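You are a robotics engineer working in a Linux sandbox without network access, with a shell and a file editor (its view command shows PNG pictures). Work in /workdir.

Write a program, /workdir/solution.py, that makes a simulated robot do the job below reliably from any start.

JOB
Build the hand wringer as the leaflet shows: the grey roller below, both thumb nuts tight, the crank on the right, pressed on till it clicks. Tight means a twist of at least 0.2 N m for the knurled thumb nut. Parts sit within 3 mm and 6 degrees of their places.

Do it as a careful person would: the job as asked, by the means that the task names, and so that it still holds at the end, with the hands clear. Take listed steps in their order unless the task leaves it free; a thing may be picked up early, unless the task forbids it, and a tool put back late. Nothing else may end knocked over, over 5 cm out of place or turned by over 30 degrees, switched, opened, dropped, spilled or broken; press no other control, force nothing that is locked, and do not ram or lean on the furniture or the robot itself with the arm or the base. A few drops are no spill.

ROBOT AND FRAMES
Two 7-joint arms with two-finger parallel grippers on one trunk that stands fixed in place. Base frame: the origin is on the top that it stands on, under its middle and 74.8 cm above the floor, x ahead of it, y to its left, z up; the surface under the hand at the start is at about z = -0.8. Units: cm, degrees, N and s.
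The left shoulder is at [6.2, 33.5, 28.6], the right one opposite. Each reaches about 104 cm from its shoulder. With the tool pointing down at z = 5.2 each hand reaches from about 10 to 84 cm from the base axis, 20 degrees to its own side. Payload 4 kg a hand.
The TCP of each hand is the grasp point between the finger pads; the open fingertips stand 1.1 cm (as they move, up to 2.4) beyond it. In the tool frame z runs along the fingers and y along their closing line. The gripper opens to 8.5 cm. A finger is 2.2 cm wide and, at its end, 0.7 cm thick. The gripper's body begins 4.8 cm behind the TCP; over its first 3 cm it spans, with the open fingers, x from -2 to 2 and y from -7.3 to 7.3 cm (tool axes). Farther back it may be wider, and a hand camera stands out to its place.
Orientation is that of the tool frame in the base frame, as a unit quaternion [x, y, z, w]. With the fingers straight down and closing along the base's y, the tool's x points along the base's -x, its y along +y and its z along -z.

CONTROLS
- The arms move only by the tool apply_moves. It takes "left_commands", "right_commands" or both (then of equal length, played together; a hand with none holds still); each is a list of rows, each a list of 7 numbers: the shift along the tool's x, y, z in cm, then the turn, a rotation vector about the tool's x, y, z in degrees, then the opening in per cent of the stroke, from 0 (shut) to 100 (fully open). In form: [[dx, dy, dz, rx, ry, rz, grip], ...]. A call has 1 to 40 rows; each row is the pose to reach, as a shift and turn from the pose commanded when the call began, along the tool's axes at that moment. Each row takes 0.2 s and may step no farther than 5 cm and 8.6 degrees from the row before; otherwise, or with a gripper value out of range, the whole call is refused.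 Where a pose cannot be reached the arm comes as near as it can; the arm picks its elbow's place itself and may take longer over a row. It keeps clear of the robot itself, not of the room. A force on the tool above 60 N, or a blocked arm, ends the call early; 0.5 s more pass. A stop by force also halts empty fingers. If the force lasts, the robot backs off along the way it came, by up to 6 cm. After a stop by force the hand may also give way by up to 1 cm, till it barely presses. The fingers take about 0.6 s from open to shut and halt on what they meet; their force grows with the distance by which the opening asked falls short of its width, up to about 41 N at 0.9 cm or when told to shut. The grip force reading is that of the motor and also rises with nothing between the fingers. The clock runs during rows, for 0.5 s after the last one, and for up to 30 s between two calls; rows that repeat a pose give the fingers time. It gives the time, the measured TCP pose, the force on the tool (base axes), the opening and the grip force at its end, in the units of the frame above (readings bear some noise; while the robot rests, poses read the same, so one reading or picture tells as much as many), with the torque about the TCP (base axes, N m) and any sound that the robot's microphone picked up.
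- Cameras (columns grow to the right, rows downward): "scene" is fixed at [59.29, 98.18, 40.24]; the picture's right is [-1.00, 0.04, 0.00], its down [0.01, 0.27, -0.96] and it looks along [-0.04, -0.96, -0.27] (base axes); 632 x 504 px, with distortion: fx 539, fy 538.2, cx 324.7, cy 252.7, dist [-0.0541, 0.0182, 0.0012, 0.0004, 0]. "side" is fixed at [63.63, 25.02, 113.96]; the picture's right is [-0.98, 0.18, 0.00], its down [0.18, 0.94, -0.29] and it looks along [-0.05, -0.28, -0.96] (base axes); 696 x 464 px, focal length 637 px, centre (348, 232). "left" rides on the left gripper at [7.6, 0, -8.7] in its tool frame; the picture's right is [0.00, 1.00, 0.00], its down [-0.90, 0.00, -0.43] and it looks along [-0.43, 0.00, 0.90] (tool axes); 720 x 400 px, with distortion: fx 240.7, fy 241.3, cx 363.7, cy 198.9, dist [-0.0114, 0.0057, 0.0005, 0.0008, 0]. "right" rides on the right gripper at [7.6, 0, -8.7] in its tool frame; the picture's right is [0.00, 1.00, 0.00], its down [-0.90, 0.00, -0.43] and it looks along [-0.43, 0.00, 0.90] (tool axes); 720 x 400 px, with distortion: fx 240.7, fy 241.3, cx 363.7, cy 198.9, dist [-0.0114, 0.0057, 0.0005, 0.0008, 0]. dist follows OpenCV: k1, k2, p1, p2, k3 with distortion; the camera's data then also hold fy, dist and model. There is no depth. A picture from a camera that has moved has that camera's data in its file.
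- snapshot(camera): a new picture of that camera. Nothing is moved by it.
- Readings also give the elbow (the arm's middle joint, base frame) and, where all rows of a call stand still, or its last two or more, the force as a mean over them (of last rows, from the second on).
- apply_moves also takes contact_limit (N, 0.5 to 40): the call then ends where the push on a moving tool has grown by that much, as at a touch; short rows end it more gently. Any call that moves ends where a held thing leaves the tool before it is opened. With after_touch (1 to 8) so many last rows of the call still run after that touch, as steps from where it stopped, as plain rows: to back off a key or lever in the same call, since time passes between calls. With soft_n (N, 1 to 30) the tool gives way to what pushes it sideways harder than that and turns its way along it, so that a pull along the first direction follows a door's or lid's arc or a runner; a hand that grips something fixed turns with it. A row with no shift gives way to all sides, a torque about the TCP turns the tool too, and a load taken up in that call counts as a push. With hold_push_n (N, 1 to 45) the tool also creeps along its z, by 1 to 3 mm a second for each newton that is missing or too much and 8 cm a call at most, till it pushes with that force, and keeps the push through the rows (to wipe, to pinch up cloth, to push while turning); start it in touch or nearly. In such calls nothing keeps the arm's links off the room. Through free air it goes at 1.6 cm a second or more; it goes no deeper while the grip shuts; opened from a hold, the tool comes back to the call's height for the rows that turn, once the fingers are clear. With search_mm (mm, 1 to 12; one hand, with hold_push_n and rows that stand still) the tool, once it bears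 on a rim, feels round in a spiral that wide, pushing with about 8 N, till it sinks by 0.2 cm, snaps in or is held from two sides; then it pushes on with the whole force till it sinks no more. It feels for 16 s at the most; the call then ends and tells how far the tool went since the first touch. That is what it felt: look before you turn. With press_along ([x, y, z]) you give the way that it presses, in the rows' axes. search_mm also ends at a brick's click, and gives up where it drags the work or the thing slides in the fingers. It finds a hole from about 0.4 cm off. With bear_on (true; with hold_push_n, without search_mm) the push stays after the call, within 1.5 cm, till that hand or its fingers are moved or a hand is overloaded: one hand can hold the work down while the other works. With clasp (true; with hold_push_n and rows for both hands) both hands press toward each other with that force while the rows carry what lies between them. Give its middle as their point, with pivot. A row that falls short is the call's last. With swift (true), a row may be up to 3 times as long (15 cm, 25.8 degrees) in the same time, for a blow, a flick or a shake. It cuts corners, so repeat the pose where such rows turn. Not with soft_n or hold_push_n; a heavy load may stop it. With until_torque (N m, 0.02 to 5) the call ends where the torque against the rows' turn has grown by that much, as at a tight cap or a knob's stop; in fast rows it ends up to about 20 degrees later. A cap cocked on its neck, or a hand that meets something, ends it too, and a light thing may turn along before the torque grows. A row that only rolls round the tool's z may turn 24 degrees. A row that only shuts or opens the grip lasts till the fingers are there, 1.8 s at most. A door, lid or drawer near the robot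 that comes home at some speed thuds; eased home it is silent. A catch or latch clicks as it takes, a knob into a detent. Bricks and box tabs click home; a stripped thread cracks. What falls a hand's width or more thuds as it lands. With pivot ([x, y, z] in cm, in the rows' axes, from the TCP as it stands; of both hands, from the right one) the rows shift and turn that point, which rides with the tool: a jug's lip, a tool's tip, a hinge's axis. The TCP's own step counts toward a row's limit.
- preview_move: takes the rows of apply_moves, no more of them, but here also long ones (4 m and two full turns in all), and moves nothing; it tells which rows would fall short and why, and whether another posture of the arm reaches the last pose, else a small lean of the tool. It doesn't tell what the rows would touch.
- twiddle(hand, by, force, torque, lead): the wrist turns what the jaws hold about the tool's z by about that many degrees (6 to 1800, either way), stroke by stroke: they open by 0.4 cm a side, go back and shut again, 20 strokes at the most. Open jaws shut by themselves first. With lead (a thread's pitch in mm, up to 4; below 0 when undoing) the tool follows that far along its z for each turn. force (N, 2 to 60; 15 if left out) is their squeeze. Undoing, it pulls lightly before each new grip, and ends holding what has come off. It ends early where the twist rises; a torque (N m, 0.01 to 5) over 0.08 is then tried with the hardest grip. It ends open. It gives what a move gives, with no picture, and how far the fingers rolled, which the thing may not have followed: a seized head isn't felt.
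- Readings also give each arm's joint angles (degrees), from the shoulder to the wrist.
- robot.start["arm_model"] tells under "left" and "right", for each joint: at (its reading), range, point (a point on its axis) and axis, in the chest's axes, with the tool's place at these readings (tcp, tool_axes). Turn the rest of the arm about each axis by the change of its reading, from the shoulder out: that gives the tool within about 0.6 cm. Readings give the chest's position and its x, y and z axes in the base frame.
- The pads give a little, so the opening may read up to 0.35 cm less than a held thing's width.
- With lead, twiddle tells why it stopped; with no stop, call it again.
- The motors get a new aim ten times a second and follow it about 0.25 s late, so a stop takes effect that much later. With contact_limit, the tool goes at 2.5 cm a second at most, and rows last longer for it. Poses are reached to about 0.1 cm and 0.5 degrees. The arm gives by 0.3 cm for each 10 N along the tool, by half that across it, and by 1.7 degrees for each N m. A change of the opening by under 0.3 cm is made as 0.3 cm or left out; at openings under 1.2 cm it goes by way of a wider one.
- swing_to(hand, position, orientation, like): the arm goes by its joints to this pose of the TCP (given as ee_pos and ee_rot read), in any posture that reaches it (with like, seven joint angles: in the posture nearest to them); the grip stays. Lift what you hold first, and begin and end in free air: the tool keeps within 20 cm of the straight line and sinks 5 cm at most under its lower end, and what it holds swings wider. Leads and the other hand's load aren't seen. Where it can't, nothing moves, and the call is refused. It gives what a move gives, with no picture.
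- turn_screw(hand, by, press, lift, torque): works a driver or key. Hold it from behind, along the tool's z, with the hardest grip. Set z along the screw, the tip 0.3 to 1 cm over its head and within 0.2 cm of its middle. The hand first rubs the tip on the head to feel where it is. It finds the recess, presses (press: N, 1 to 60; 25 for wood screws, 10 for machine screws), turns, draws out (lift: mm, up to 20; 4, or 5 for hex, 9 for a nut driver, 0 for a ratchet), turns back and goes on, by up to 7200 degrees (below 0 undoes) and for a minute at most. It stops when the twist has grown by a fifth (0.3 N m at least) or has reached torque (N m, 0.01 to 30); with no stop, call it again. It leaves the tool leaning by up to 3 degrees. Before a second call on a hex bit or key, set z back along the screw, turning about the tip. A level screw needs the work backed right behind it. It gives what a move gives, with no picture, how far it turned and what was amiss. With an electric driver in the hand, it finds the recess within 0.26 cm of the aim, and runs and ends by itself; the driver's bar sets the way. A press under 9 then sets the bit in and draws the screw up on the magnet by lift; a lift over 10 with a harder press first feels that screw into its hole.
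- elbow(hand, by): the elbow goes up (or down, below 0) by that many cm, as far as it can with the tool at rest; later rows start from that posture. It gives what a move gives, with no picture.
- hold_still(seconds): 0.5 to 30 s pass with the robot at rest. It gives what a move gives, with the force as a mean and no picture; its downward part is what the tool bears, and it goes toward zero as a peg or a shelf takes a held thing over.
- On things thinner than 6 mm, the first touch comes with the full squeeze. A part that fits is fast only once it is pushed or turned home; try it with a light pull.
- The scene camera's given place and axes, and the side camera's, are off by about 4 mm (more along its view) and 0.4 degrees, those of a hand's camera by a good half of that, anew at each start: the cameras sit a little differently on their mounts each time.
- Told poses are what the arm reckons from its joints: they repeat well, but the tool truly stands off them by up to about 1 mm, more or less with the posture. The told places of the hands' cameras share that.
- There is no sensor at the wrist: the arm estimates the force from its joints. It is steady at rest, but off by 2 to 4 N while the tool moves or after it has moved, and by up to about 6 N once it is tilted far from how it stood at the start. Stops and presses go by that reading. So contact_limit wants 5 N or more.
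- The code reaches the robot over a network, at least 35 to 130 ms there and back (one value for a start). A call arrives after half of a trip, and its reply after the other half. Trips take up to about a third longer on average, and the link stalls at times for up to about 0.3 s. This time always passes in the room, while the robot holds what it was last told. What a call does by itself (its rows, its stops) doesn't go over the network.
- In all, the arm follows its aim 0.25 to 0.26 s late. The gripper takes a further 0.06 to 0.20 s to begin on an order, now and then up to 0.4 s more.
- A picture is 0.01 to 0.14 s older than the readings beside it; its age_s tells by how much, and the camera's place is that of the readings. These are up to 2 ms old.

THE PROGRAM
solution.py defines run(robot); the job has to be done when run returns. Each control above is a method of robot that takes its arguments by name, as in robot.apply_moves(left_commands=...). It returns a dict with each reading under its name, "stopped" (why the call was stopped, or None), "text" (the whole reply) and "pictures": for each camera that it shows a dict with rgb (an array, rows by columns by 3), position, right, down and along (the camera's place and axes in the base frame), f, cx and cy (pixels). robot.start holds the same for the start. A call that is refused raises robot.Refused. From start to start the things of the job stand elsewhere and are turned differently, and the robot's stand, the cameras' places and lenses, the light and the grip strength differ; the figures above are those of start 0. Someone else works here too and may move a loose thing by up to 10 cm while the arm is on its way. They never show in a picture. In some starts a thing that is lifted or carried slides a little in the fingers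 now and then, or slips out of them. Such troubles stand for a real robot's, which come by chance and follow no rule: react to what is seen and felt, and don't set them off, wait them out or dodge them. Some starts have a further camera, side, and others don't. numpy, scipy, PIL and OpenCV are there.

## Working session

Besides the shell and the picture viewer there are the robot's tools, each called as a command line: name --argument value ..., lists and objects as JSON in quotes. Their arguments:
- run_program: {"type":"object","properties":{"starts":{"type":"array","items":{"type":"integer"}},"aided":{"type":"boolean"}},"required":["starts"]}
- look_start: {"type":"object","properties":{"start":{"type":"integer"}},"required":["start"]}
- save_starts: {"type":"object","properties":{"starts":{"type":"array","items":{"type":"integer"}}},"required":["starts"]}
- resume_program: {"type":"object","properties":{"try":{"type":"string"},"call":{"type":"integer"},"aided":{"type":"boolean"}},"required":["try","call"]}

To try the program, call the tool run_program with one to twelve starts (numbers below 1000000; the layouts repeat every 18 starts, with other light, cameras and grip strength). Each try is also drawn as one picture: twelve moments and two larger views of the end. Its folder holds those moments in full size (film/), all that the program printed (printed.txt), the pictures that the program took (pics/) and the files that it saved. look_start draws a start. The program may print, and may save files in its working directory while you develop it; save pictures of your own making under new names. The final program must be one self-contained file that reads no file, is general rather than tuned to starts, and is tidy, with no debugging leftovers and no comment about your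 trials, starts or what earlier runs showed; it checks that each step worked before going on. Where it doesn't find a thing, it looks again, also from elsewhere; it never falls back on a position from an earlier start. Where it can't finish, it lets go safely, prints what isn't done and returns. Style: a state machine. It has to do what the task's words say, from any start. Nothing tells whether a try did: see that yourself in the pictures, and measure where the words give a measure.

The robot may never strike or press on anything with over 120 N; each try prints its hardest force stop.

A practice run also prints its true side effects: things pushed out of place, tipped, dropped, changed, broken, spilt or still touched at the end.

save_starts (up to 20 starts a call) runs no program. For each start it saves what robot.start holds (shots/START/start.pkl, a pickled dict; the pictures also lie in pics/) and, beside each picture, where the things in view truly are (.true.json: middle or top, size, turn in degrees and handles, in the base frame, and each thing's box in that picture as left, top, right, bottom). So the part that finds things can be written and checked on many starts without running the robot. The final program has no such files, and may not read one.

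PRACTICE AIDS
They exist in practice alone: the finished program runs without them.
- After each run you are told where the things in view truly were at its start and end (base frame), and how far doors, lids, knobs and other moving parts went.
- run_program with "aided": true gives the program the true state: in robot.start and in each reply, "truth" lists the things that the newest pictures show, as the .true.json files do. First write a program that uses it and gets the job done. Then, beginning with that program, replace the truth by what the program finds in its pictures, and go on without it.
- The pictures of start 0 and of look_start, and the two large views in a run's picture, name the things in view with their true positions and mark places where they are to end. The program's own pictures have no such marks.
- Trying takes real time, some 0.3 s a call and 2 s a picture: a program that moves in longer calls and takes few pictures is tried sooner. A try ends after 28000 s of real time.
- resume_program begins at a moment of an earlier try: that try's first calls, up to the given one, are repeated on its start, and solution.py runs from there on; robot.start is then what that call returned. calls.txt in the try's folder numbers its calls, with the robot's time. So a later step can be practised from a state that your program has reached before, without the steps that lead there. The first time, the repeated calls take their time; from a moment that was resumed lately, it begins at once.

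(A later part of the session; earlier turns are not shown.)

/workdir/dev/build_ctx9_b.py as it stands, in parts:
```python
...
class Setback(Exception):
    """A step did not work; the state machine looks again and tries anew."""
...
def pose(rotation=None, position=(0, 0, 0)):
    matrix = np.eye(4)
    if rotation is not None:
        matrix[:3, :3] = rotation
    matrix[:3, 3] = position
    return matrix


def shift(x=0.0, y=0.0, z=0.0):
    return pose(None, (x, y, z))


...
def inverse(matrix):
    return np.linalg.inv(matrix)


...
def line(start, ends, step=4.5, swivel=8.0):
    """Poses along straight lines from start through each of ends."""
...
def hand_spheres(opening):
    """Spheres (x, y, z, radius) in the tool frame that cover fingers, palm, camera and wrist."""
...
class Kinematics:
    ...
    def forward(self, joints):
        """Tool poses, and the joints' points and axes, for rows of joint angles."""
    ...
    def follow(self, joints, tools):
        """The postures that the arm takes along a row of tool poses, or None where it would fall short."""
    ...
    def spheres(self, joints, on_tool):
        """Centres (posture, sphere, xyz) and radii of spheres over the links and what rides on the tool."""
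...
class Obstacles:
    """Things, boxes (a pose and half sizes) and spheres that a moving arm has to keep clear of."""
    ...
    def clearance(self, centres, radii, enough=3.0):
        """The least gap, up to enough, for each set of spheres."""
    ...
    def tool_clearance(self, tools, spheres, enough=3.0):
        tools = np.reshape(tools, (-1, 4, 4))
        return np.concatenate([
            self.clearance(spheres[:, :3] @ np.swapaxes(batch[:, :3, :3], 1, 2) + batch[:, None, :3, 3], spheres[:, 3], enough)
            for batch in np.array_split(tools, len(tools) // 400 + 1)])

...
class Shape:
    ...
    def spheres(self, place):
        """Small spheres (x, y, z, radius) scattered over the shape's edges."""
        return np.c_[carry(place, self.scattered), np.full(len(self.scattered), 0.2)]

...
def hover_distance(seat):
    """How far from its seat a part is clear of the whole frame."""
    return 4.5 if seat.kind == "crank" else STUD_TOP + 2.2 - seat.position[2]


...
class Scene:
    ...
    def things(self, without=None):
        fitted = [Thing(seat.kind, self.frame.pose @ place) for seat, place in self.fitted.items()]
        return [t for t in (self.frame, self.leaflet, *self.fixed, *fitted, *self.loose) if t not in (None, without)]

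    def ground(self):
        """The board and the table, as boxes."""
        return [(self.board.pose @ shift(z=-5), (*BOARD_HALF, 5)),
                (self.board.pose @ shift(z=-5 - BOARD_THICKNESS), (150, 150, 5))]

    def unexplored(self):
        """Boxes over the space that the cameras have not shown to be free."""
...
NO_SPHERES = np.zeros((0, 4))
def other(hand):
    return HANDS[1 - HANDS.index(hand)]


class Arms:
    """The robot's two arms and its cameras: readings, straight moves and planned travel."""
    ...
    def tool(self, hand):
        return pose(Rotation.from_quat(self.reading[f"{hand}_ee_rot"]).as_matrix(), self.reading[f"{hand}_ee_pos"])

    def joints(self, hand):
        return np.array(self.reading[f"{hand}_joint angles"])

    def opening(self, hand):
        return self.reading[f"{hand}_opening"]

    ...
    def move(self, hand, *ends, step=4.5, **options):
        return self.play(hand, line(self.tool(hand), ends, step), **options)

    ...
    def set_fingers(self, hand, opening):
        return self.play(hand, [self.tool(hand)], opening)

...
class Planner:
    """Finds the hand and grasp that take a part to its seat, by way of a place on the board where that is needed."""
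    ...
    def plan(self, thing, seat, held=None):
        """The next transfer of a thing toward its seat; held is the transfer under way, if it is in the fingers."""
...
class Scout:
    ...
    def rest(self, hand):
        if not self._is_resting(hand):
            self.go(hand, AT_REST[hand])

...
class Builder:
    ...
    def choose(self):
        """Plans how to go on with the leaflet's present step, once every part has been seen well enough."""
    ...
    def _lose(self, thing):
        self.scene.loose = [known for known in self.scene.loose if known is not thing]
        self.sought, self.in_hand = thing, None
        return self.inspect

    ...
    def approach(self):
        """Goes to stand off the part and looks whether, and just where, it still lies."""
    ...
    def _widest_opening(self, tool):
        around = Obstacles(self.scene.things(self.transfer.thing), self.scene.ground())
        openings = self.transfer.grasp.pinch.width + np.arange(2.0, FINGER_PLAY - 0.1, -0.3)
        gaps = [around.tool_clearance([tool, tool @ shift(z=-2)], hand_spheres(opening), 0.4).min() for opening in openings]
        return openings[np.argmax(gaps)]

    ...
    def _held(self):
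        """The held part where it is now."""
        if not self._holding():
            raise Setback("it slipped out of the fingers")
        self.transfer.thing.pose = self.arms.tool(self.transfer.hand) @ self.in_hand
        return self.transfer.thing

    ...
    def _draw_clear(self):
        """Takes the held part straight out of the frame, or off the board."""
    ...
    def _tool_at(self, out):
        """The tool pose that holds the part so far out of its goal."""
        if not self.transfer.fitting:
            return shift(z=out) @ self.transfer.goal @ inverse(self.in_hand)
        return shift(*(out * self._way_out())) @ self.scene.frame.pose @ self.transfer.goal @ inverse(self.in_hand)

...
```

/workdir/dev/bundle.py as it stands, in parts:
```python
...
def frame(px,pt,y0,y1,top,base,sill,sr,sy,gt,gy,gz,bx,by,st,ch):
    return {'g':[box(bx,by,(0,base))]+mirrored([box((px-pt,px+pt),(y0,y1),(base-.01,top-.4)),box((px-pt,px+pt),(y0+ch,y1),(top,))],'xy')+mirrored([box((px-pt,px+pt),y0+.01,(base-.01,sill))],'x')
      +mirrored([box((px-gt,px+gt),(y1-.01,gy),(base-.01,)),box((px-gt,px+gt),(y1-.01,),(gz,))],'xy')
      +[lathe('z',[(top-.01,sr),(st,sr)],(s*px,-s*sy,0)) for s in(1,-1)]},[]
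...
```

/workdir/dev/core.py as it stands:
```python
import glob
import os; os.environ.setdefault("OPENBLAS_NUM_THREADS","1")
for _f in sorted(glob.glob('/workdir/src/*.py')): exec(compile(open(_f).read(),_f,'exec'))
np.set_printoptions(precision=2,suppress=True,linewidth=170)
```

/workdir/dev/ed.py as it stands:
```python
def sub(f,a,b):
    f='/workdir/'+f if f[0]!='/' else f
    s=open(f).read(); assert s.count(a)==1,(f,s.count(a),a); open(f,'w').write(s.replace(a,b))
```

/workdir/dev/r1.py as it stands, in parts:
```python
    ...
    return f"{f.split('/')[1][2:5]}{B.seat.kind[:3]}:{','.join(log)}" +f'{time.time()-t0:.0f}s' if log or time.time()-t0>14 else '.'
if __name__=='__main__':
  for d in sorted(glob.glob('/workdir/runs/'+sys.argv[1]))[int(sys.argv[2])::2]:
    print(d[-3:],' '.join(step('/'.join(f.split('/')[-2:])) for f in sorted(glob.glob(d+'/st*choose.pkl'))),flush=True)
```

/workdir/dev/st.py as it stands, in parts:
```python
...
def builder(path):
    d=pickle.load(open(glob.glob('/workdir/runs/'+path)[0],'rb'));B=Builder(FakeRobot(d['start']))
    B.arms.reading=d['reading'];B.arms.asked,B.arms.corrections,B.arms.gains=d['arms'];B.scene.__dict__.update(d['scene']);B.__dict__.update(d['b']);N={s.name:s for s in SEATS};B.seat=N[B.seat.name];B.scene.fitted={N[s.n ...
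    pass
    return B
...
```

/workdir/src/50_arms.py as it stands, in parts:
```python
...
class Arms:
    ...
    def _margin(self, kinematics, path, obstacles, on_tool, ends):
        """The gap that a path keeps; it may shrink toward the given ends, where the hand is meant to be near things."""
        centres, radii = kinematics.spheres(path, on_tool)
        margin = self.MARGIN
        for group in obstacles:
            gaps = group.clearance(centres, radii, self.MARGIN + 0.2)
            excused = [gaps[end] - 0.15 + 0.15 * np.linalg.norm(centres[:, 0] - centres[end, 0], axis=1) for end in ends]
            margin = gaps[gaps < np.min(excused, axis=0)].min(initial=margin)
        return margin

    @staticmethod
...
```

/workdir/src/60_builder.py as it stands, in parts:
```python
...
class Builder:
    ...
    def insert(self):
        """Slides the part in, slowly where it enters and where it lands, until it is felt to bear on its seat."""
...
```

```bash
cd /workdir && cat src/10_kin.py
```

```text
# ---------------------------------------------------------------- arm and gripper models

FULL_OPENING = 8.5


def fingertip(opening):
    """How far the fingertips stand beyond the TCP; they swing on parallel links."""
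    return np.sqrt(5.75 ** 2 - (3.7 - (FULL_OPENING - opening) / 2) ** 2) - 3.3


def hand_spheres(opening):
    """Spheres (x, y, z, radius) in the tool frame that cover fingers, palm, camera and wrist."""
    half, tip = opening / 2, fingertip(opening)
    crank = np.radians(39 - 46 * opening / FULL_OPENING)
    knuckle = np.array([3.06 + 3.17 * np.cos(crank), -8.4 + 3.17 * np.sin(crank)])
    heel = np.array([half + 2.4, tip - 5.2])
    quarter = [(x, half + radius, tip - back, radius) for x in (0.25, 0.75)
               for back, radius in ((0.33, 0.36), (0.9, 0.38), (1.5, 0.42), (2.2, 0.48), (3.0, 0.55))]
    quarter += [(0.8, half + 1.0, tip - 4.5, 1.0), (1.1, half / 2 + 1.0, tip - 6.8, 0.9), (1.8, 2.0, -8.6, 2.2)]
    quarter += [(0.6, *(heel + share * (knuckle - heel)), 0.95) for share in (0, 0.33, 0.67, 1)]
    spheres = [(sx * x, sy * y, z, r) for x, y, z, r in quarter for sx in (-1, 1) for sy in (-1, 1)]
    spheres += [(x, y, z, 1.9) for x, z in ((7.2, -10.4), (9.1, -9.5)) for y in (-1.0, 1.0)]
    spheres += [(-4.4, y, z, 1.4) for z in (-9.05, -10.9) for y in (-0.8, 0.8)]
    spheres += [(0, 0, z, 4.7) for z in (-13, -17, -22, -27)]
    spheres += [(5.6, y, -15.8, 2.8) for y in (-3, 0, 3)] + [(4.5, 0, -19, 3.0), (0, 0, -31, 6.0)]
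    return np.array(spheres)


class Kinematics:
    """One seven-joint arm: shoulder, elbow and wrist, with the joints' axes along z and y by turns."""

    def __init__(self, model, chest):
        self.limits = np.array(model["range"], float)
        self.points, self.axes = np.zeros((7, 3)), np.zeros((7, 3))
        moved = chest
        for i, (point, axis, at) in enumerate(zip(model["point"], model["axis"], model["at"])):
            self.points[i], self.axes[i] = carry(moved, point), moved[:3, :3] @ unit(axis)
            back = nudge([0, 0, 0, *(unit(axis) * np.radians(-at))])
            moved = moved @ shift(*point) @ back @ inverse(shift(*point))
        self.home = moved @ pose(Rotation.from_matrix(np.array(model["tool_axes"]).T).as_matrix(), model["tcp"])
        self.skews = np.cross(np.eye(3), self.axes[:, None, :])
        self.signs = np.sign(self.axes.sum(axis=1))
        self.shoulder = np.array([*self.points[0, :2], self.points[1, 2]])
        self.upper, self.fore, self.hand = np.diff([*self.points[[1, 3, 5], 2], self.home[2, 3]])

    def forward(self, joints):
        """Tool poses, and the joints' points and axes, for rows of joint angles."""
        angles = np.radians(np.atleast_2d(joints))[:, :, None, None]
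        links = np.zeros((len(angles), 7, 4, 4))
        links[..., :3, :3] = np.eye(3) + np.sin(angles) * self.skews + (1 - np.cos(angles)) * (self.skews @ self.skews)
        links[..., :3, 3] = self.points - (links[..., :3, :3] @ self.points[..., None])[..., 0]
        links[..., 3, 3] = 1
        for i in range(1, 7):
            links[:, i] = links[:, i - 1] @ links[:, i]
        points = (links[..., :3, :3] @ self.points[..., None])[..., 0] + links[..., :3, 3]
        return links[:, 6] @ self.home, points, (links[..., :3, :3] @ self.axes[..., None])[..., 0]

    def slack(self, joints):
        """Degrees left to the nearest joint end; a nearly straight elbow counts as an end."""
        room = np.minimum(joints - self.limits[:, 0], self.limits[:, 1] - joints).min(axis=-1)
        return np.minimum(room, (joints[..., 3] - 12) / 1.5)

    def postures(self, tools, swivels=(0, -25, 25, -50, 50)):
        """Near-exact joint angles (tool, posture, joint) and each posture's awkwardness."""
        tools = np.reshape(tools, (-1, 4, 4))
        reach = tools[:, :3, 3] - self.hand * tools[:, :3, 2] - self.shoulder
        length = np.minimum(np.linalg.norm(reach, axis=1), self.upper + self.fore - 1e-3)[:, None, None]
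        along = unit(reach)[:, None]
        side = unit(np.cross([0, 0, 1], along))
        swivel = np.radians(swivels)[None, :, None]
        out = np.cos(swivel) * np.cross(along, side) + np.sin(swivel) * side
        cosine = np.clip((length ** 2 + self.upper ** 2 - self.fore ** 2) / (2 * length * self.upper), -1, 1)
        upper = cosine * along + np.sqrt(1 - cosine ** 2) * out
        fore = unit(length * along - self.upper * upper)
        hinge = np.cross(out, along)
        bend = np.arccos(np.clip((upper * fore).sum(-1, keepdims=True), -1, 1))
        upper_axes, fore_axes = (np.stack([np.cross(hinge, z), hinge, z], axis=-1) for z in (upper, fore))
        wrist_axes = np.swapaxes(fore_axes, -1, -2) @ (tools[:, :3, :3] @ self.home[:3, :3].T)[:, None]
        found, awkward = [], []
        for shoulder_way, wrist_way in itertools.product((1, -1), repeat=2):
            found.append(np.concatenate([self._zyz(upper_axes, shoulder_way), bend,
                                         self._zyz(wrist_axes, wrist_way)], axis=-1))
            rolled = np.degrees(np.abs(found[-1][..., [2, 4]]))
            awkward.append(np.abs(swivels) / 25 + np.maximum(rolled - 90, 0).sum(-1) / 20)
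        return np.degrees(np.concatenate(found, axis=1)) * self.signs, np.concatenate(awkward, axis=1)

    @staticmethod
    def _zyz(axes, way):
        return np.stack([np.arctan2(way * axes[..., 1, 2], way * axes[..., 0, 2]),
                         way * np.arccos(np.clip(axes[..., 2, 2], -1, 1)),
                         np.arctan2(way * axes[..., 2, 1], -way * axes[..., 2, 0])], axis=-1)

    def strain(self, tools):
        """A cost for each tool pose: near 0 where it is easily reached, infinite where it is not."""
        joints, awkward = self.postures(tools)
        slack = self.slack(joints)
        return np.where(slack > 3, awkward + np.maximum(15 - slack, 0) / 4, np.inf).min(axis=1)

    def follow(self, joints, tools):
        """The postures that the arm takes along a row of tool poses, or None where it would fall short."""
        joints, taken = np.array(joints, float), []
        for tool in tools:
            for _ in range(10):
                (now,), (points,), (axes,) = self.forward(joints)
                twist = tool[:3, :3] @ now[:3, :3].T
                error = np.r_[(tool[:3, 3] - now[:3, 3]) / 100, (twist - twist.T)[[2, 0, 1], [1, 2, 0]] / 2]
                if np.abs(error).max() < 1e-3:
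                    break
                jacobian = np.vstack([np.cross(axes, now[:3, 3] - points).T / 100, axes.T])
                step = np.degrees(jacobian.T @ np.linalg.solve(jacobian @ jacobian.T + 1e-5 * np.eye(6), error))
                joints = joints + step * min(1.0, 8 / np.abs(step).max())
            else:
                return None
            taken.append(joints)
        taken = np.array(taken)
        return taken if (self.slack(taken) > min(0.5, self.slack(taken[0]) - 0.1)).all() else None

    def spheres(self, joints, on_tool):
        """Centres (posture, sphere, xyz) and radii of spheres over the links and what rides on the tool."""
        tools, points, _ = self.forward(joints)
        links = [points[:, a] + share * (points[:, b] - points[:, a])
                 for a, b in ((1, 3), (3, 5)) for share in (0.2, 0.4, 0.6, 0.8, 1.0)][1:]
        centres = on_tool[:, :3] @ np.swapaxes(tools[:, :3, :3], 1, 2) + tools[:, None, :3, 3]
        return np.concatenate([centres, np.stack(links, axis=1)], axis=1), np.r_[on_tool[:, 3], [5.5] * len(links)]


class Obstacles:
    """Things, boxes (a pose and half sizes) and spheres that a moving arm has to keep clear of."""

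    def __init__(self, things=(), boxes=(), spheres=()):
        self.boxes = [(inverse(t.pose @ shift(*t.shape.middle)), t.shape.high - t.shape.middle, 0.0, t.shape)
                      for t in things]
        self.boxes += [(inverse(place), np.asarray(half, float), 0.0, None) for place, half in boxes]
        self.boxes += [(shift(-x, -y, -z), np.zeros(3), radius, None) for x, y, z, radius in spheres]

    def clearance(self, centres, radii, enough=3.0):
        """The least gap, up to enough, for each set of spheres."""
        least = np.full(len(centres), float(enough))
        middles = centres.mean(axis=1)
        spread = (np.linalg.norm(centres - middles[:, None], axis=-1) + radii).max(axis=1)
        for into, half, rounding, shape in self.boxes:
            near = np.flatnonzero(self._gap(carry(into, middles), half) - rounding - spread < least)
            if len(near):
                local, sizes = carry(into, centres[near].reshape(-1, 3)), np.tile(radii, len(near)) + rounding
                gaps = self._gap(local, half) - sizes
                close = gaps < enough
                if shape is not None and close.any():
                    gaps[close] = shape.distances(local[close] + shape.middle) - sizes[close]
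                least[near] = np.minimum(least[near], gaps.reshape(len(near), -1).min(axis=1))
        return least

    def tool_clearance(self, tools, spheres, enough=3.0):
        tools = np.reshape(tools, (-1, 4, 4))
        return np.concatenate([
            self.clearance(spheres[:, :3] @ np.swapaxes(batch[:, :3, :3], 1, 2) + batch[:, None, :3, 3], spheres[:, 3], enough)
            for batch in np.array_split(tools, len(tools) // 400 + 1)])

    @staticmethod
    def _gap(points, half):
        x, y, z = (np.abs(points) - half).T
        outside = np.sqrt(np.maximum(x, 0) ** 2 + np.maximum(y, 0) ** 2 + np.maximum(z, 0) ** 2)
        return outside + np.minimum(np.maximum(np.maximum(x, y), z), 0)
```

```bash
cd /workdir/dev && cat wrap.py | head -70; cat data.py | head -40; ls /workdir/runs/*/st*.pkl | wc -l; ls /workdir/runs/*/st*.pkl | sed 's/.*runs.//; s/\/.*//' | uniq -c | tail -30; ls /workdir/shots | tr '\n' ' '
```

```text
"""dev wrapper: logs states, fits, calls; saves overlays and resumable state"""
import sys,os,pickle,time,traceback,json,glob
sys.path.insert(0,'/workdir/dev')
import core
from core import *
from data import draw,NAMES
CFG=json.load(open('/workdir/dev/cfg.json'))
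DROPPED=set()
class Proxy:
    def __init__(s,r,n=0): s._r=r;s.start=r.start;s.Refused=r.Refused;s.n=n;s.truth=r.start.get('truth');s.t=0
    def __getattr__(s,name):
        f=getattr(s._r,name)
        def g(**k):
            s.n+=1;r=f(**k);s.truth=r.get('truth') or s.truth;s.t=r.get('time',s.t)
            if name!='snapshot':
                h=k.get('hand') or ('left' if 'left_commands' in k else 'right');t=r['text']
                extra=[l for l in t.split('\n') if not l.startswith(('left_','right_','chest','time','left joints','right joints'))]
                if r['stopped'] or name!='apply_moves' or len(k)>1 or extra or CFG.get('all'):
                    print(f"      #{s.n} {name} {h} {({a:b for a,b in k.items() if 'comm' not in a and a not in('hand','position','orientation','like')})} F{r[h+'_force']} M{r[h+'_torque']} o{r[h+'_opening']} p{r[h+'_ee_pos']}",' | '.join(extra)[:400])
                if name in('twiddle','elbow'): print('      joints',r[h+'_joint angles'],r[h+'_ee_rot'])
                if name=='swing_to': print('      like',np.round(k['like']),'got',r[h+'_joint angles'])
            return r
        return g
def tr(P,thing):
    n={v:k for k,v in NAMES.items()};n['frame']='wringer frame'
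    c=[t for t in (P.truth or []) if t['name']==n.get(thing.kind)]
    if not c: return ''
    t=min(c,key=lambda t:np.linalg.norm(thing.middle-t['centre']))
    return f" err{thing.middle-t['centre']} tilt{lean(thing.pose):.0f}/{t['tilt']} yaw{(np.degrees(np.arctan2(thing.pose[1,0],thing.pose[0,0]))-t['yaw']+45)%90-45:.1f}"
def run(robot):
    out=sys.stdout;sys.stdout=open('log.txt','w',buffering=1)
    try: run2(robot)
    except Exception: traceback.print_exc(file=sys.stdout)
    finally: sys.stdout=out
    print(''.join(l for l in open('log.txt') if l[0] not in ' =')[-1500:])
def run2(robot):
    P=Proxy(robot);depth=[0];os.makedirs('ov',exist_ok=True);pend={}
    def spy(name):
        f=getattr(core,name)
        def g(*a,**k):
            depth[0]+=1
            try: t=f(*a,**k)
            finally: depth[0]-=1
            if depth[0]==0 and t.kind not in('holder','leaflet','board') and (name!='identify' or t.score>.45):
                views=a[1] if name=='search' else a[2];d=''
                if name=='fit':
                    ax=a[5] if len(a)>5 else shift(*t.middle);D=inverse(ax)@t.pose@inverse(a[1])@ax;d=f' d{D[:3,3]}{np.degrees(rotation_vector(D)).round(1)}'
                print(f'    {name} {t.kind} {t.score:.2f}{d}{tr(P,t)}'+(f' at{t.middle.round(1)} lean{lean(t.pose):.0f}' if name=='identify' else ''))
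                if name=='search' and k.get('slack')==1: name2='held'
                else: name2=name
                if len(views)==1: pend.setdefault(P.n,[views[0],[]])[1].append((t.kind,t.pose,t.score,name2))
            return t
        setattr(core,name,g)
    for n in('fit','search','identify'): spy(n)
    if 'arm_model' not in robot.start or robot.start['time']>0:
        d=pickle.load(open(CFG['resume'],'rb'));now=robot.start;P.start=d['start'];B=Builder(P);P.n=d['n']
        B.arms.reading=d['reading'];B.arms.asked,B.arms.corrections,B.arms.gains=d['arms'];B.scene.__dict__.update(d['scene']);B.__dict__.update(d['b']);state=getattr(B,d['state']);N={s.name:s for s in SEATS};B.seat=N[B.seat.name];B.scene.fitted={N[s.name]:p for s,p in B.scene.fitted.items()}
        pass
    else: B=Builder(P);state=B.find_frame
    def flush():
        for n,(v,ts) in pend.items():
            w=copy.copy(v);w.image=None;w._paints={};w._edges={};w.raw=cv2.imencode('.png',v.raw)[1];w.clear=cv2.imencode('.png',v.clear)[1]
            pickle.dump((w,B.arms.gains[v.camera],ts,[(t.kind,t.pose) for t in B.scene.things()],P.truth),open(f'ov/{n:03d}.pkl','wb'))
        pend.clear()
    if CFG.get('exp'):
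        import importlib;importlib.import_module(CFG['exp']).go(B,P);flush();return
    def logged(f):
        def g():
            nm=f.__name__
            if nm=='approach':
import glob,pickle
from core import *
FILES={int(f.split('start')[1].split('/')[0]):f for f in sorted(glob.glob('/workdir/runs/0[01]*/survey.pkl'))}
def load(s): return pickle.load(open(FILES[s],'rb'))
def tframe(start):
    t=[t for t in start['truth'] if t['name']=='wringer frame'][0]
    return shift(*t['centre'][:2],t['foot_top_z'][0])@turn('z',t['yaw'])
def grid_img(ims,cols,scale=1.0,path='/workdir/v/a.png'):
    ims=[cv2.resize(i,None,fx=scale,fy=scale,interpolation=cv2.INTER_AREA if scale<1 else cv2.INTER_CUBIC) if scale!=1 else i for i in ims]
    h=max(i.shape[0] for i in ims);w=max(i.shape[1] for i in ims);rows=-(-len(ims)//cols)
    out=np.zeros((rows*h,cols*w,3),np.uint8)
    for k,i in enumerate(ims):
        if i.ndim==2: i=np.dstack([i]*3)
        out[k//cols*h:k//cols*h+i.shape[0],k%cols*w:k%cols*w+i.shape[1]]=np.clip(i,0,255)
    cv2.imwrite(path,out[...,::-1])
NAMES={'bearing liner':'liner','pressure block':'block','wringer spring':'spring','grey roller':'grey roller','yellow roller':'yellow roller','top bar':'bar','knurled thumb nut':'nut','wringer crank':'crank'}
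def tparts(start):
    """(kind, pose or None, truth entry)"""
    F=tframe(start);out=[]
    for t in start['truth']:
        k=NAMES.get(t['name'])
        if not k: continue
        P=None;m=shift(*-SHAPES[k].middle)
        if 'roller' in k: P=shift(*t['centre'])@pose(F[:3,:3])@m
        elif t['tilt']<2: P=shift(*t['centre'])@turn('z',t['yaw'])@m
        out.append((k,P,t))
    return out
def rtool(rd,h): return pose(Rotation.from_quat(rd[h+'_ee_rot']).as_matrix(),rd[h+'_ee_pos'])
class FakeRobot:
    Refused=Exception
    def __init__(s,start): s.start=start
def views_of(k):
    s,log=load(k);A=Arms(FakeRobot(s));sv=[A.view(c,p) for c,p in s['pictures'].items()];vs=[]
    for cam,pic,rd,_ in log:
        A.reading=rd;vs.append(A.view(cam,pic))
    return s,A,sv,vs
def bal(vs,F):
    grid=carry(F,[(x,y,0) for x in np.arange(-35,35,1.) for y in np.arange(-18,11,1.)])
    for v in vs:
        p=v.project(grid);c=sample(v.image,p[v.shows(p)]);l=np.log(c+2);ok=(np.abs(l[:,0]-l[:,1])<.12)&(np.abs(l[:,2]-l[:,1]+.08)<.15);v.balance(128/np.median(c[ok],axis=0))
2373
     24 045_start154
     42 045_start156
     25 045_start161
     23 046_start200
     50 046_start204
     27 046_start208
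     23 046_start210
     27 046_start212
     28 046_start215
     14 047_start204
     15 047_start208
     22 048_start216
     33 048_start217
     22 048_start219
     28 048_start220
     28 048_start221
     54 048_start222
     25 048_start223
     22 048_start224
     23 048_start225
     33 049_start222
     21 049_start226
     26 049_start227
     27 049_start228
     41 049_start230
     29 049_start231
     26 049_start232
     30 049_start233
     28 051_start234
     33 051_start240
0 1 10 1001 11 12 13 14 15 16 17 18 19 2 24 39 4 5 5003 6 7 8 9 90012 
```

```bash
cd /workdir/dev && sed -n 70,100p wrap.py; cat > t.py <<'E'
from st import *
# a state of layout 14 (start 230), right arm put into the posture of the failed try
f=sorted(glob.glob('/workdir/runs/049_start230/st*.pkl'))[2];B=builder(f.split('runs/')[1])
print(B.seat.name,B.scene.frame.pose[:3,3],[t.kind for t in B.scene.loose])
K=B.arms.kinematics['right'];j=np.array([-40.7, 67.3, -68.9, 122.8, 124.2, 21.8, -56.6])
c,r=K.spheres(j,hand_spheres(2.28))
print('real',Obstacles(B.scene.things(),B.scene.ground()).clearance(c,r),'unexplored',[Obstacles(boxes=[b]).clearance(c,r) for b in B.scene.unexplored()])
E
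python3 t.py
```

```text
            if nm=='approach':
                T=B.transfer;print(f'== {B.seat.name}: {T.hand} cost {T.cost:.1f} fitting {T.fitting} lean {180-lean(T.start@T.grasp.tool):.0f}>{180-lean(T.goal@T.grasp.tool):.0f} w{T.grasp.pinch.width}')
            print(f'  [{P.n}] {nm} t={P.t:.0f} cpu={time.process_time():.0f}',np.array(B.scene.misfit(B.seat,B.arms.tool(B.transfer.hand)@B.in_hand)) if B.in_hand is not None and B.transfer.fitting and nm not in('lift','carry_over') else '',flush=True)
            st={k:v for k,v in P.start.items()}
            if nm in('spin','tighten','centre'):
                h=B.transfer.hand;print('      p',B.arms.tool(h)[:3,3],'F',B.arms.force(h),'j7',B.arms.joints(h)[[0,6]],'ecc',carry(inverse(B.arms.tool(h)),B.transfer.thing.middle),'misfit',np.array(B.scene.misfit(B.seat,B.transfer.thing.pose)),[(t['centre'],t['yaw']) for t in P.truth or() if 'frame' in t['name'] or 'nut' in t['name'] and np.linalg.norm(B.transfer.thing.middle-t['centre'])<5])
            if nm in CFG['save']:
                pickle.dump(dict(start=st,n=P.n,reading={k:v for k,v in B.arms.reading.items() if k!='pictures'},arms=(B.arms.asked,B.arms.corrections,B.arms.gains),scene=B.scene.__dict__,b={k:v for k,v in B.__dict__.items() if k not in('arms','scene','planner','scout','first_views') and not callable(v)},state=nm),open(f'st{P.n:03d}_{nm}.pkl','wb'))
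            if nm==CFG.get('at','choose') and len(B.scene.fitted)>=CFG.get('stop',99): return None
            if nm=='choose' and CFG.get('flip') and 'flip' not in DROPPED and all(t.score>=SURE for t in B.scene.loose):
                DROPPED.add('flip')
                for t in [t for t in B.scene.loose if t.kind=='liner' and lean(t.pose)>45][:1]: t.pose=t.pose@shift(z=8.2)@turn('x',180);print('    flipped')
            if nm=='insert' and B.attempts==0 and CFG.get('perturb'):
                a=np.random.uniform(0,7);d=CFG['perturb']*np.roll([np.cos(a),np.sin(a),0],B.seat.kind=='crank');print('    perturb',d);B.in_hand=shift(*(B.scene.frame.pose[:3,:3]@d@B.arms.tool(B.transfer.hand)[:3,:3]))@B.in_hand
            if nm=='carry_over' and B.seat.kind in CFG.get('drop',()) and B.seat.name not in DROPPED and B.transfer.fitting:
                DROPPED.add(B.seat.name);h=B.transfer.hand;play=B.arms.play
                def cut(hand,tools,*a,**k):
                    B.arms.play=play;n=max(1,int(len(tools)*np.random.uniform(*CFG.get('share',(.1,.9)))));play(hand,tools[:n]);play(hand,[B.arms.tool(h)],B.arms.opening(h)+1.2);play(hand,[B.arms.tool(h)],0);print('    dropped at',carry(inverse(B.scene.frame.pose),B.arms.tool(h)[:3,3]));return 'dropped'
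                B.arms.play=cut
            try: nxt=f()
            finally: flush()
            return nxt
        g.__name__=f.__name__
        return g
    for nm in [n for n in vars(Builder) if not n.startswith('_') and callable(getattr(B,n)) and n!='run']: setattr(B,nm,logged(getattr(B,nm)))
    B.find_frame=getattr(B,state.__name__)
    try: B.run()
    except Exception: traceback.print_exc(file=sys.stdout)
left liner [53.37 15.15  0.32] ['yellow roller', 'grey roller', 'bar', 'crank', 'liner', 'liner', 'nut', 'block', 'nut', 'block', 'spring', 'spring']
real [0.34] unexplored [array([3.]), array([-10.41]), array([3.]), array([3.]), array([3.])]
```

```bash
cd /workdir && python3 - <<'E'
import sys; sys.path.insert(0,'dev')
from ed import sub
sub('src/10_kin.py','''    def clearance(self, centres, radii, enough=3.0):
        """The least gap, up to enough, for each set of spheres."""
        least = np.full(len(centres), float(enough))
        middles = centres.mean(axis=1)
        spread = (np.linalg.norm(centres - middles[:, None], axis=-1) + radii).max(axis=1)
        for into, half, rounding, shape in self.boxes:
''','''    def clearance(self, centres, radii, enough=3.0, separately=False):
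        """The least gap, up to enough, for each set of spheres; separately gives a row of them for each obstacle."""
        rows = np.full((len(self.boxes) if separately else 1, len(centres)), float(enough))
        middles = centres.mean(axis=1)
        spread = (np.linalg.norm(centres - middles[:, None], axis=-1) + radii).max(axis=1)
        for (into, half, rounding, shape), least in zip(self.boxes, itertools.cycle(rows)):
''')
sub('src/10_kin.py','''.min(axis=1))
        return least
''','''.min(axis=1))
        return rows if separately else rows[0]
''')
sub('src/50_arms.py','''        """The gap that a path keeps; it may shrink toward the given ends, where the hand is meant to be near things."""
        centres, radii = kinematics.spheres(path, on_tool)
        margin = self.MARGIN
        for group in obstacles:
            gaps = group.clearance(centres, radii, self.MARGIN + 0.2)
            excused = [gaps[end] - 0.15 + 0.15 * np.linalg.norm(centres[:, 0] - centres[end, 0], axis=1) for end in ends]
            margin = gaps[gaps < np.min(excused, axis=0)].min(initial=margin)
        return margin
''','''        """The gap that a path keeps; toward the given ends it may shrink to what each obstacle leaves there."""
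        centres, radii = kinematics.spheres(path, on_tool)
        gaps = np.vstack([group.clearance(centres, radii, self.MARGIN + 0.2, separately=True) for group in obstacles])
        excused = [gaps[:, [end]] - 0.15 + 0.15 * np.linalg.norm(centres[:, 0] - centres[end, 0], axis=1) for end in ends]
        return gaps[gaps < np.min(excused, axis=0)].min(initial=self.MARGIN)
''')
E
sed -n 330,640p src/60_builder.py
```

```text
        self.arms.set_fingers(hand, self.arms.opening(hand) + FINGER_PLAY)
        self._shift_hand(hand, -Planner.STAND_OFF * self.arms.tool(hand)[:3, 2])

    # ---- putting in place

    def align(self):
        hand, entry = self.transfer.hand, entry_distance(self.seat)
        if self.seat.kind == "nut":
            self.arms.call("elbow", hand=hand, by=20)
        if self.arms.move(hand, self._tool_at(hover_distance(self.seat) - 1), self._tool_at(entry + 0.5),
                          contact_limit=self.TOUCH):
            raise Setback("it touched something over its seat")
        self._measure()
        return self.insert

    def insert(self):
        """Slides the part in, slowly where it enters and where it lands, until it is felt to bear on its seat."""
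        hand, kind, entry = self.transfer.hand, self.seat.kind, entry_distance(self.seat)
        outs = np.r_[np.arange(entry + 0.5, entry - 0.6, -0.15), np.arange(entry - 0.7, 0.6, -0.5)]
        outs = np.r_[outs[outs > 0.5], np.arange(0.4, -0.55, -0.1)]
        way_in = line(self.arms.tool(hand), [self._tool_at(out) for out in outs[outs < max(self._out(), 0) + 0.1]])
        self.arms.play(hand, way_in, contact_limit=self.TOUCH)
        if kind == "crank":
            return self.press if self._out() < 0.5 else self.feel
        if kind != "nut" and (self._out() < 0.7 or (self._out() < 2 and self._is_home(self._seen_at_seat()))):
            return self.release
        return self.feel

    def _seen_at_seat(self):
        return self.scene.find_at_seat(self.seat, [self.arms.view(self.transfer.hand)])

    def feel(self):
        """The part bears on something short of its seat: feels round for the way in; else lifts it and looks again."""
        hand, tool, out, nut = self.transfer.hand, self.arms.tool(self.transfer.hand), self._out(), self.seat.kind == "nut"
        self.arms.play(hand, [tool], hold_push_n=self.TOUCH, search_mm=2 if nut else 4,
                       press_along=(-self._way_out() @ tool[:3, :3]).tolist())
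        if nut and self._out() < THREAD_RUN + 0.25:
            return self.ease
        sunk = not nut and self._out() < out - 0.15
        self.attempts += not sunk
        if self.attempts > 2:
            self._give_up_grasp()
            raise Setback(f"it jams {out:.1f} cm short of its seat")
        if sunk or (not nut and "two sides" in self.arms.reading["text"]):
            tool, aimed = self.arms.tool(hand), self._tool_at(self._out())
            self.in_hand = shift(*((aimed - tool)[:3, 3] @ tool[:3, :3])) @ self.in_hand
            return self.insert
        self._shift_hand(hand, (entry_distance(self.seat) + 0.5 - self._out()) * self._way_out())
        self._measure()
        return self.insert

    def _give_up_grasp(self):
        """Has the part put down and taken in another way before it is tried again."""
        grasp = self.transfer.grasp
        self.planner.failures.append((self.transfer.hand, self._tool_at(0)))
        self.transfer = self.transfer._replace(grasp=grasp._replace(pinch=grasp.pinch._replace(fitting=False)))

    def _out(self):
        return self.scene.misfit(self.seat, self._held().pose)[0]

    def release(self):
        hand, part = self.transfer.hand, self._held()
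        self._let_go(hand)
        seen = self._seen_at_seat()
        return self._done(seen) if self._is_home(seen) else self._lose(part)

    def _done(self, thing):
        place = inverse(self.scene.frame.pose) @ thing.pose
        self.scene.fitted[self.seat] = min(seated_poses(self.seat), key=lambda seated: apart(seated, place)[1])
        self.sought = None
        return self.choose

    def check_slot(self):
        """Looks at the broad side of a fitted liner, since no other shows clearly that its slot is open at the top."""
        scene, liner = self.scene, Thing("liner", self.scene.frame.pose @ self.scene.fitted[self.seat])
        views = self.scout.inspect(liner.middle + 3 * UP, 5, along=liner.pose[:3, 0])
        turned = end_for_end(liner, views, [scene.frame])
        if turned.score < liner.score:
            return self.next_step
        del scene.fitted[self.seat]
        turned.score = SURE
        scene.loose.append(turned)
        raise Setback("it is upside down")

    # ---- the thumb nuts

    def ease(self):
        """Takes the strain off the nut on its stud before it is turned."""
        hand = self.transfer.hand
        for _ in range(3):
            self._shift_hand(hand, (self.arms.force(hand) - 3 * UP) / (2.5 * self.STIFFNESS))
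        self._lose(self._held())
        wrist = self.arms.kinematics[hand].signs[6] * self.arms.joints(hand)[6]
        self.wound_back = self.arms.tool(hand) @ turn("z", -np.clip(wrist + STROKE / 2, 0, STROKE - 30))
        self.attempts, self.tight = 0, False
        return self.spin

    def spin(self):
        """Gives the nut a quick stroke about its own axis, pressing lightly so that the thread takes."""
        hand, width = self.transfer.hand, self.transfer.grasp.pinch.width
        tool = self.arms.tool(hand)
        x, y, _ = carry(inverse(tool), self.transfer.thing.middle)
        rolls = np.linspace(0, STROKE - self._rolled(), 9)
        forth = [tool @ shift(x, y, min(roll / 200, 0.2)) @ turn("z", roll) @ shift(-x, -y) for roll in rolls]
        stopped = self.arms.play(hand, [*forth, forth[-1], *[shift(z=0.2) @ forth[-1]] * 2], [width - 0.2] * 11 + [width + 1.2])
        if stopped:
            raise Setback(f"turning it stopped: {stopped}")
        return self.centre

    def tighten(self):
        """Gives the nut a slow stroke; if the wrist feels more than the twist asked for, nips it up with the hardest grip."""
        self.tight = self._twist(STROKE, 1.25 * TIGHT, 20)
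        if self.tight:
            self.tight = self._twist(30, 1.9 * TIGHT, 60) or self._twist(30, 1.25 * TIGHT, 20)
        return self.centre

    def _twist(self, degrees, torque, force):
        """Returns whether the twist reached the torque."""
        hand = self.transfer.hand
        stopped = self.arms.call("twiddle", hand=hand, by=degrees, torque=torque, force=force, lead=10 * THREAD_PITCH)
        self.arms.asked[hand] = self.arms.opening(hand)
        if stopped and "torque asked" not in stopped:
            raise Setback(f"turning it stopped: {stopped}")
        return bool(stopped)

    def centre(self):
        """Rolls the open hand round the nut, looks at it from both sides, and sets the hand true for the next stroke."""
        hand, pinch = self.transfer.hand, self.transfer.grasp.pinch
        views, tool = [self.arms.view(hand)], self.arms.tool(hand)
        roll = STROKE * (self.tight and self._rolled() < STROKE / 2) - self._rolled()
        self.arms.play(hand, line(tool, tool @ lying("z", roll / 2, roll, roll), swivel=20))
        views.append(self.arms.view(hand))
        self.scene.follow_frame(views)
        nut = self.scene.find_at_seat(self.seat, views)
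        out, aside, askew = self.scene.misfit(self.seat, nut.pose)
        self.attempts += 1
        if nut.score < GLIMPSED or aside > 0.3 or askew > 12:
            raise Setback("it is not on its stud")
        if self.tight:
            if not self.scene.is_seated(self.seat, nut):
                raise Setback("it binds before it is down")
            self._shift_hand(hand, 4 * UP)
            return self._done(nut)
        if self.attempts > 2 * THREAD_RUN / THREAD_PITCH * 360 / STROKE:
            raise Setback("it does not get tight")
        self.transfer.thing.pose = nut.pose
        self._shift_hand(hand, nut.middle + (fingertip(pinch.width) - 0.2) * UP - self.arms.tool(hand)[:3, 3])
        return self.spin if out > 0.2 else self.tighten

    def _rolled(self):
        """How far the hand is through its stroke."""
        cosine, sine = (inverse(self.wound_back) @ self.arms.tool(self.transfer.hand))[:2, 0]
        return (np.degrees(np.arctan2(sine, cosine)) + 90) % 360 - 90

    # ---- the crank

    def back_up(self):
        """Sets the other hand against the far end of the shaft, since the frame stands loose."""
        hand, away = other(self.transfer.hand), -self._way_out()
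        cost, tool = self.planner.backstop(hand, self.arms.body(self.transfer.hand))
        if np.isinf(cost):
            self._give_up_grasp()
            raise Setback("no hand can back the frame up")
        self.scout.go(hand, shift(*(Planner.BACK_OFF * away)) @ tool, 0, then=[tool])
        self.backed = True
        self.arms.move(hand, shift(*away) @ tool, tool, step=0.5, contact_limit=self.TOUCH)
        return self.insert if self._on_its_way(self._held().pose) else self.align

    def _back_away(self):
        if self.backed:
            self.backed = False
            self._shift_hand(other(self.transfer.hand), -Planner.BACK_OFF * self._way_out())

    def press(self):
        """Presses ever harder between the two hands until the crank is heard to click, then eases off."""
        self.clicked = any(self._squeeze(push) for push in (8, 14, 19, 24, 28, 32, 36, 40, 43, 45))
        for _ in range(4):
            if self.arms.force(self.transfer.hand) @ self._way_out() > 6:
                self._squeeze(3)
        self._back_away()
        if not self.clicked:
            raise Setback("it did not click")
        return self.release

    def _squeeze(self, push):
        """Moves both hands along the shaft toward that push; returns whether a click was heard."""
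        inward = {self.transfer.hand: -self._way_out(), other(self.transfer.hand): self._way_out()}
        self.arms.nudge_both({hand: way * min((push + self.arms.force(hand) @ way) / self.STIFFNESS, 0.5)
                              for hand, way in inward.items()})
        return any(sound in str(self.arms.reading.get("heard")) for sound in ("snap", "click"))

    def turn_down(self):
        """Turns the crank by its hub toward hanging down, as the leaflet shows it."""
        hand, crank, frame = self.transfer.hand, self._held(), self.scene.frame.pose
        angle = np.degrees(rotation_vector(inverse(crank.pose) @ frame @ self.transfer.goal)[0])
        hub, sways = pose(frame[:3, :3], crank.pose[:3, 3]), np.linspace(0, angle, int(abs(angle) / 4) + 2)
        self.arms.play(hand, hub @ lying("x", *sways, angle) @ inverse(hub) @ self.arms.tool(hand))
        return self.release

    def _crank_angle(self, place):
        return np.degrees(rotation_vector(inverse(self.scene.frame.pose) @ place)[0])

    # ---- trouble and the end

    def recover(self):
        """Gets the hands clear after a setback; goes on with the part if it is still held, else looks for it."""
        self._back_away()
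        if self.in_hand is not None and self._holding():
            self._draw_clear()
            return self.replan
        if self.in_hand is not None:
            self.transfer.thing.pose = self.arms.tool(self.transfer.hand) @ self.in_hand
            self._lose(self.transfer.thing)
        if self.transfer and self.sought is self.transfer.thing:
            self._free_hand()
        return self.inspect if self.sought else self.choose if self.surveys else self.first_survey

    def _free_hand(self):
        """Lowers whatever is between the fingers until it bears on something, and lets go."""
        hand = self.transfer.hand
        if self.arms.asked[hand] == 0 and self.arms.opening(hand) > 0.2:
            self._shift_hand(hand, -self.arms.tool(hand)[2, 3] * UP, contact_limit=5)
        self._let_go(hand)

    def give_up(self):
        """Puts down what is still held."""
        with contextlib.suppress(*TROUBLES):
            self._back_away()
            if self.in_hand is not None:
                self._draw_clear()
                self.lay_down()
        with contextlib.suppress(*TROUBLES):
            if self.transfer:
                self._free_hand()
        return self.finish

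    def finish(self):
        """Takes the hands clear and tells what is not done."""
        for hand in HANDS if self.scene.board else ():
            with contextlib.suppress(*TROUBLES):
                self.scout.rest(hand)
        left = [seat.name for seat in SEATS if seat not in self.scene.fitted]
        print("Not done: " + ", ".join(left) if left else "The wringer is built.")


def run(robot):
    Builder(robot).run()
```

```bash
cd /workdir/dev && cat > audit.py <<'E'
import sys,time,re
from st import *
import core
new=Arms._margin
def old(self, kinematics, path, obstacles, on_tool, ends):
    centres, radii = kinematics.spheres(path, on_tool)
    margin = self.MARGIN
    for group in obstacles:
        gaps = group.clearance(centres, radii, self.MARGIN + 0.2)
        excused = [gaps[end] - 0.15 + 0.15 * np.linalg.norm(centres[:, 0] - centres[end, 0], axis=1) for end in ends]
        margin = gaps[gaps < np.min(excused, axis=0)].min(initial=margin)
    return margin
class Kin(FakeRobot):
    def put(s,h,j,T):
        r=dict(s.A.reading);r[h+'_joint angles']=list(j);r[h+'_ee_pos']=list(T[:3,3]);r[h+'_ee_rot']=list(Rotation.from_matrix(T[:3,:3]).as_quat());r['stopped']=None;r['text']='';return r
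    def apply_moves(s,**k):
        h='left' if 'left_commands' in k else 'right';rows=np.array(k[h+'_commands']);T=s.A.tool(h)
        tools=[T@pose(Rotation.from_rotvec(r[3:6],degrees=True).as_matrix(),r[:3]) for r in rows]
        tk=s.A.kinematics[h].follow(s.A.joints(h),tools)
        if tk is None: raise Setback('kin')
        s.tools+=tools
        r=s.put(h,tk[-1],tools[-1]);r[h+'_opening']=max(rows[-1,6]*.085,s.width);return r
    def swing_to(s,hand,position,orientation,like):
        s.swung=True;K=s.A.kinematics[hand];s.tools+=list(K.forward(np.linspace(s.A.joints(hand),like,60))[0])
        return s.put(hand,like,pose(Rotation.from_quat(orientation).as_matrix(),position))
def trial(f,m):
    Arms._margin=m;B=builder(f.split('runs/')[1]);R=Kin(B.arms.robot.start);R.A=B.arms;B.arms.robot=R;R.width=0;out=[]
    _, hand, thing, grasp, start, goal, fitting = B.transfer
    if B.clicked: return []
    def go(name,*a,**k):
        R.tools=[];R.swung=False;t=time.process_time();T0=B.arms.tool(hand)
        try: B.scout.go(hand,*a,**k)
        except Setback as e: out.append((name,'FAIL',round(time.process_time()-t,1),str(e)));raise
        t=time.process_time()-t;sp=np.vstack([hand_spheres(B.arms.opening(hand)),k.get('load',NO_SPHERES)])
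        g=Obstacles(B.scene.things(),B.scene.ground()).tool_clearance([T0,*line(T0,R.tools,1.,2.)],sp)
        out.append((name,round(g.min(),2),round(t,1),round(min(g[0],g[-1]),2),len(R.tools),R.swung))
    try:
        R.tools=[];B.scout.rest(other(hand));tool=start@grasp.tool
        go('app',tool@shift(z=-Planner.STAND_OFF),B._widest_opening(tool),then=[tool,shift(z=3)@tool])
        B.arms.move(hand,tool);R.width=grasp.pinch.width;B.arms.set_fingers(hand,0);B._lose(thing);B.in_hand=inverse(grasp.tool)
        B._draw_clear()
        go('carry',B._tool_at(hover_distance(B.seat) if fitting else 3),load=B._held().shape.spheres(B.in_hand),then=[B._tool_at(0)])
    except Setback as e: pass
    return out
if __name__=='__main__':
  fs=sorted(glob.glob('/workdir/runs/04[6-9]*/st*approach.pkl')+glob.glob('/workdir/runs/051*/st*approach.pkl'))
  for f in fs[int(sys.argv[1])::2]:
    try: a,b=trial(f,old),trial(f,new)
    except Exception as e: print('ERR',f,repr(e));continue
    print(repr((f.split('runs/')[1],a,b)).replace('np.float64',''),flush=True)
E
export OMP_NUM_THREADS=1 OPENBLAS_NUM_THREADS=1; (timeout 560 python3 audit.py 0 > /tmp/a0.txt 2>&1 &  timeout 560 python3 audit.py 1 > /tmp/a1.txt 2>&1; wait); wc -l /tmp/a?.txt; grep -c ERR /tmp/a?.txt; head -5 /tmp/a0.txt
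```

```text
0 /tmp/a0.txt
0 /tmp/a1.txt
0 total
/tmp/a0.txt:0
/tmp/a1.txt:0
```

```bash
cd /workdir/dev && cat cfg.json; ls ../runs/049_start230/*.pkl | head -40 | xargs -n1 basename | tr '\n' ' '; python3 - <<'E'
from ed import sub
sub('dev/audit.py','''def trial(f,m):
    Arms._margin=m;B=builder(f.split('runs/')[1]);R''','''def plan(f):
    B=builder(f.split('runs/')[1])
    if B.seat in B.scene.fitted: return None
    return B.transfer if B.choose().__name__=='approach' else None
def trial(f,m,T):
    Arms._margin=m;B=builder(f.split('runs/')[1]);B.transfer=T._replace(thing=min(B.scene.loose,key=lambda t:np.linalg.norm(t.middle-T.thing.middle)));R''')
sub('dev/audit.py','''    try: a,b=trial(f,old),trial(f,new)
''','''    try:
        T=plan(f)
        if T is None: continue
        a,b=trial(f,old,T),trial(f,new,T)
''')
s=open('audit.py').read().replace('approach.pkl','choose.pkl');open('audit.py','w').write(s)
E
export OMP_NUM_THREADS=1 OPENBLAS_NUM_THREADS=1; (timeout 3000 python3 audit.py 0 > /tmp/a0.txt 2>&1 &  timeout 3000 python3 audit.py 1 > /tmp/a1.txt 2>&1 &) ; sleep 300; wc -l /tmp/a?.txt; grep -c ERR /tmp/a?.txt; head -5 /tmp/a0.txt
```

```text
{"save":["choose","recover","inspect","replan","turn_down","drag"]}
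st018_choose.pkl st018_inspect.pkl st023_choose.pkl st023_inspect.pkl st027_choose.pkl st041_inspect.pkl st045_choose.pkl st049_choose.pkl st060_choose.pkl st073_choose.pkl st078_choose.pkl st091_choose.pkl st104_choose.pkl st117_choose.pkl st130_choose.pkl st143_choose.pkl st154_choose.pkl st160_recover.pkl st162_inspect.pkl st166_choose.pkl st172_recover.pkl st174_inspect.pkl st182_choose.pkl st187_recover.pkl st190_inspect.pkl st198_choose.pkl st209_choose.pkl st221_inspect.pkl st226_choose.pkl st242_choose.pkl st256_choose.pkl st338_choose.pkl st349_choose.pkl st431_choose.pkl st451_inspect.pkl st456_choose.pkl st460_turn_down.pkl st464_inspect.pkl st468_choose.pkl st472_turn_down.pkl    94 /tmp/a0.txt
  102 /tmp/a1.txt
  196 total
/tmp/a0.txt:0
/tmp/a1.txt:0
('046_start200/st018_choose.pkl', [('app', (3.0), 0.0, (3.0), 10, False), ('carry', (2.02), 0.1, (2.08), 12, False)], [('app', (3.0), 0.0, (3.0), 10, False), ('carry', (2.02), 0.1, (2.08), 12, False)])
('046_start200/st363_choose.pkl', [], [])
('046_start204/st066_choose.pkl', [('app', (1.28), 0.0, (1.28), 18, False), ('carry', (2.08), 0.3, (2.08), 30, False)], [('app', (1.28), 0.0, (1.28), 18, False), ('carry', (2.08), 0.3, (2.08), 30, False)])
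('046_start204/st137_choose.pkl', [('app', (2.15), 0.0, (3.0), 10, False), ('carry', (1.52), 0.2, (1.52), 24, False)], [('app', (2.15), 0.0, (3.0), 10, False), ('carry', (1.52), 0.2, (1.52), 24, False)])
('046_start204/st215_choose.pkl', [('app', (1.96), 0.0, (3.0), 9, False), ('carry', (1.52), 0.1, (1.52), 25, False)], [('app', (1.96), 0.0, (3.0), 9, False), ('carry', (1.52), 0.2, (1.52), 25, False)])
```

```bash
cd /workdir/dev && sleep 330; pgrep -f audit.py; cat > an.py <<'E'
import numpy as np
R=[eval(l) for f in('/tmp/a0.txt','/tmp/a1.txt') for l in open(f) if l[0]=='(']
print(len(R))
for name,i in(('old',1),('new',2)):
    T=[(r[0],t) for r in R for t in r[i]];ok=[(f,t) for f,t in T if t[1]!='FAIL']
    print(name,len(T),'fails',[(f,t) for f,t in T if t[1]=='FAIL'],'time',round(sum(t[2] for f,t in T),1),max(t[2] for f,t in T),'rows',sum(t[4] for f,t in ok),'swung',sum(t[5] for f,t in ok))
    for f,t in sorted(ok,key=lambda x:x[1][1]):
        if t[1]<1.0 and t[1]<t[3]-.1: print('   ',f,t)
print('differences')
for f,a,b in R:
    for x,y in zip(a,b):
        if x[1]!=y[1] or x[4:]!=y[4:]: print(f,x,y)
E
python3 an.py
```

```text
380
old 682 fails [] time 67.4 8.8 rows 12122 swung 1
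new 682 fails [] time 81.8 8.8 rows 12124 swung 1
differences
049_start233/st143_choose.pkl ('app', 0.59, 0.1, 0.59, 22, False) ('app', 0.59, 8.5, 0.59, 25, False)
049_start233/st143_choose.pkl ('carry', 0.54, 0.1, 0.54, 24, False) ('carry', 0.54, 5.2, 0.54, 23, False)
```

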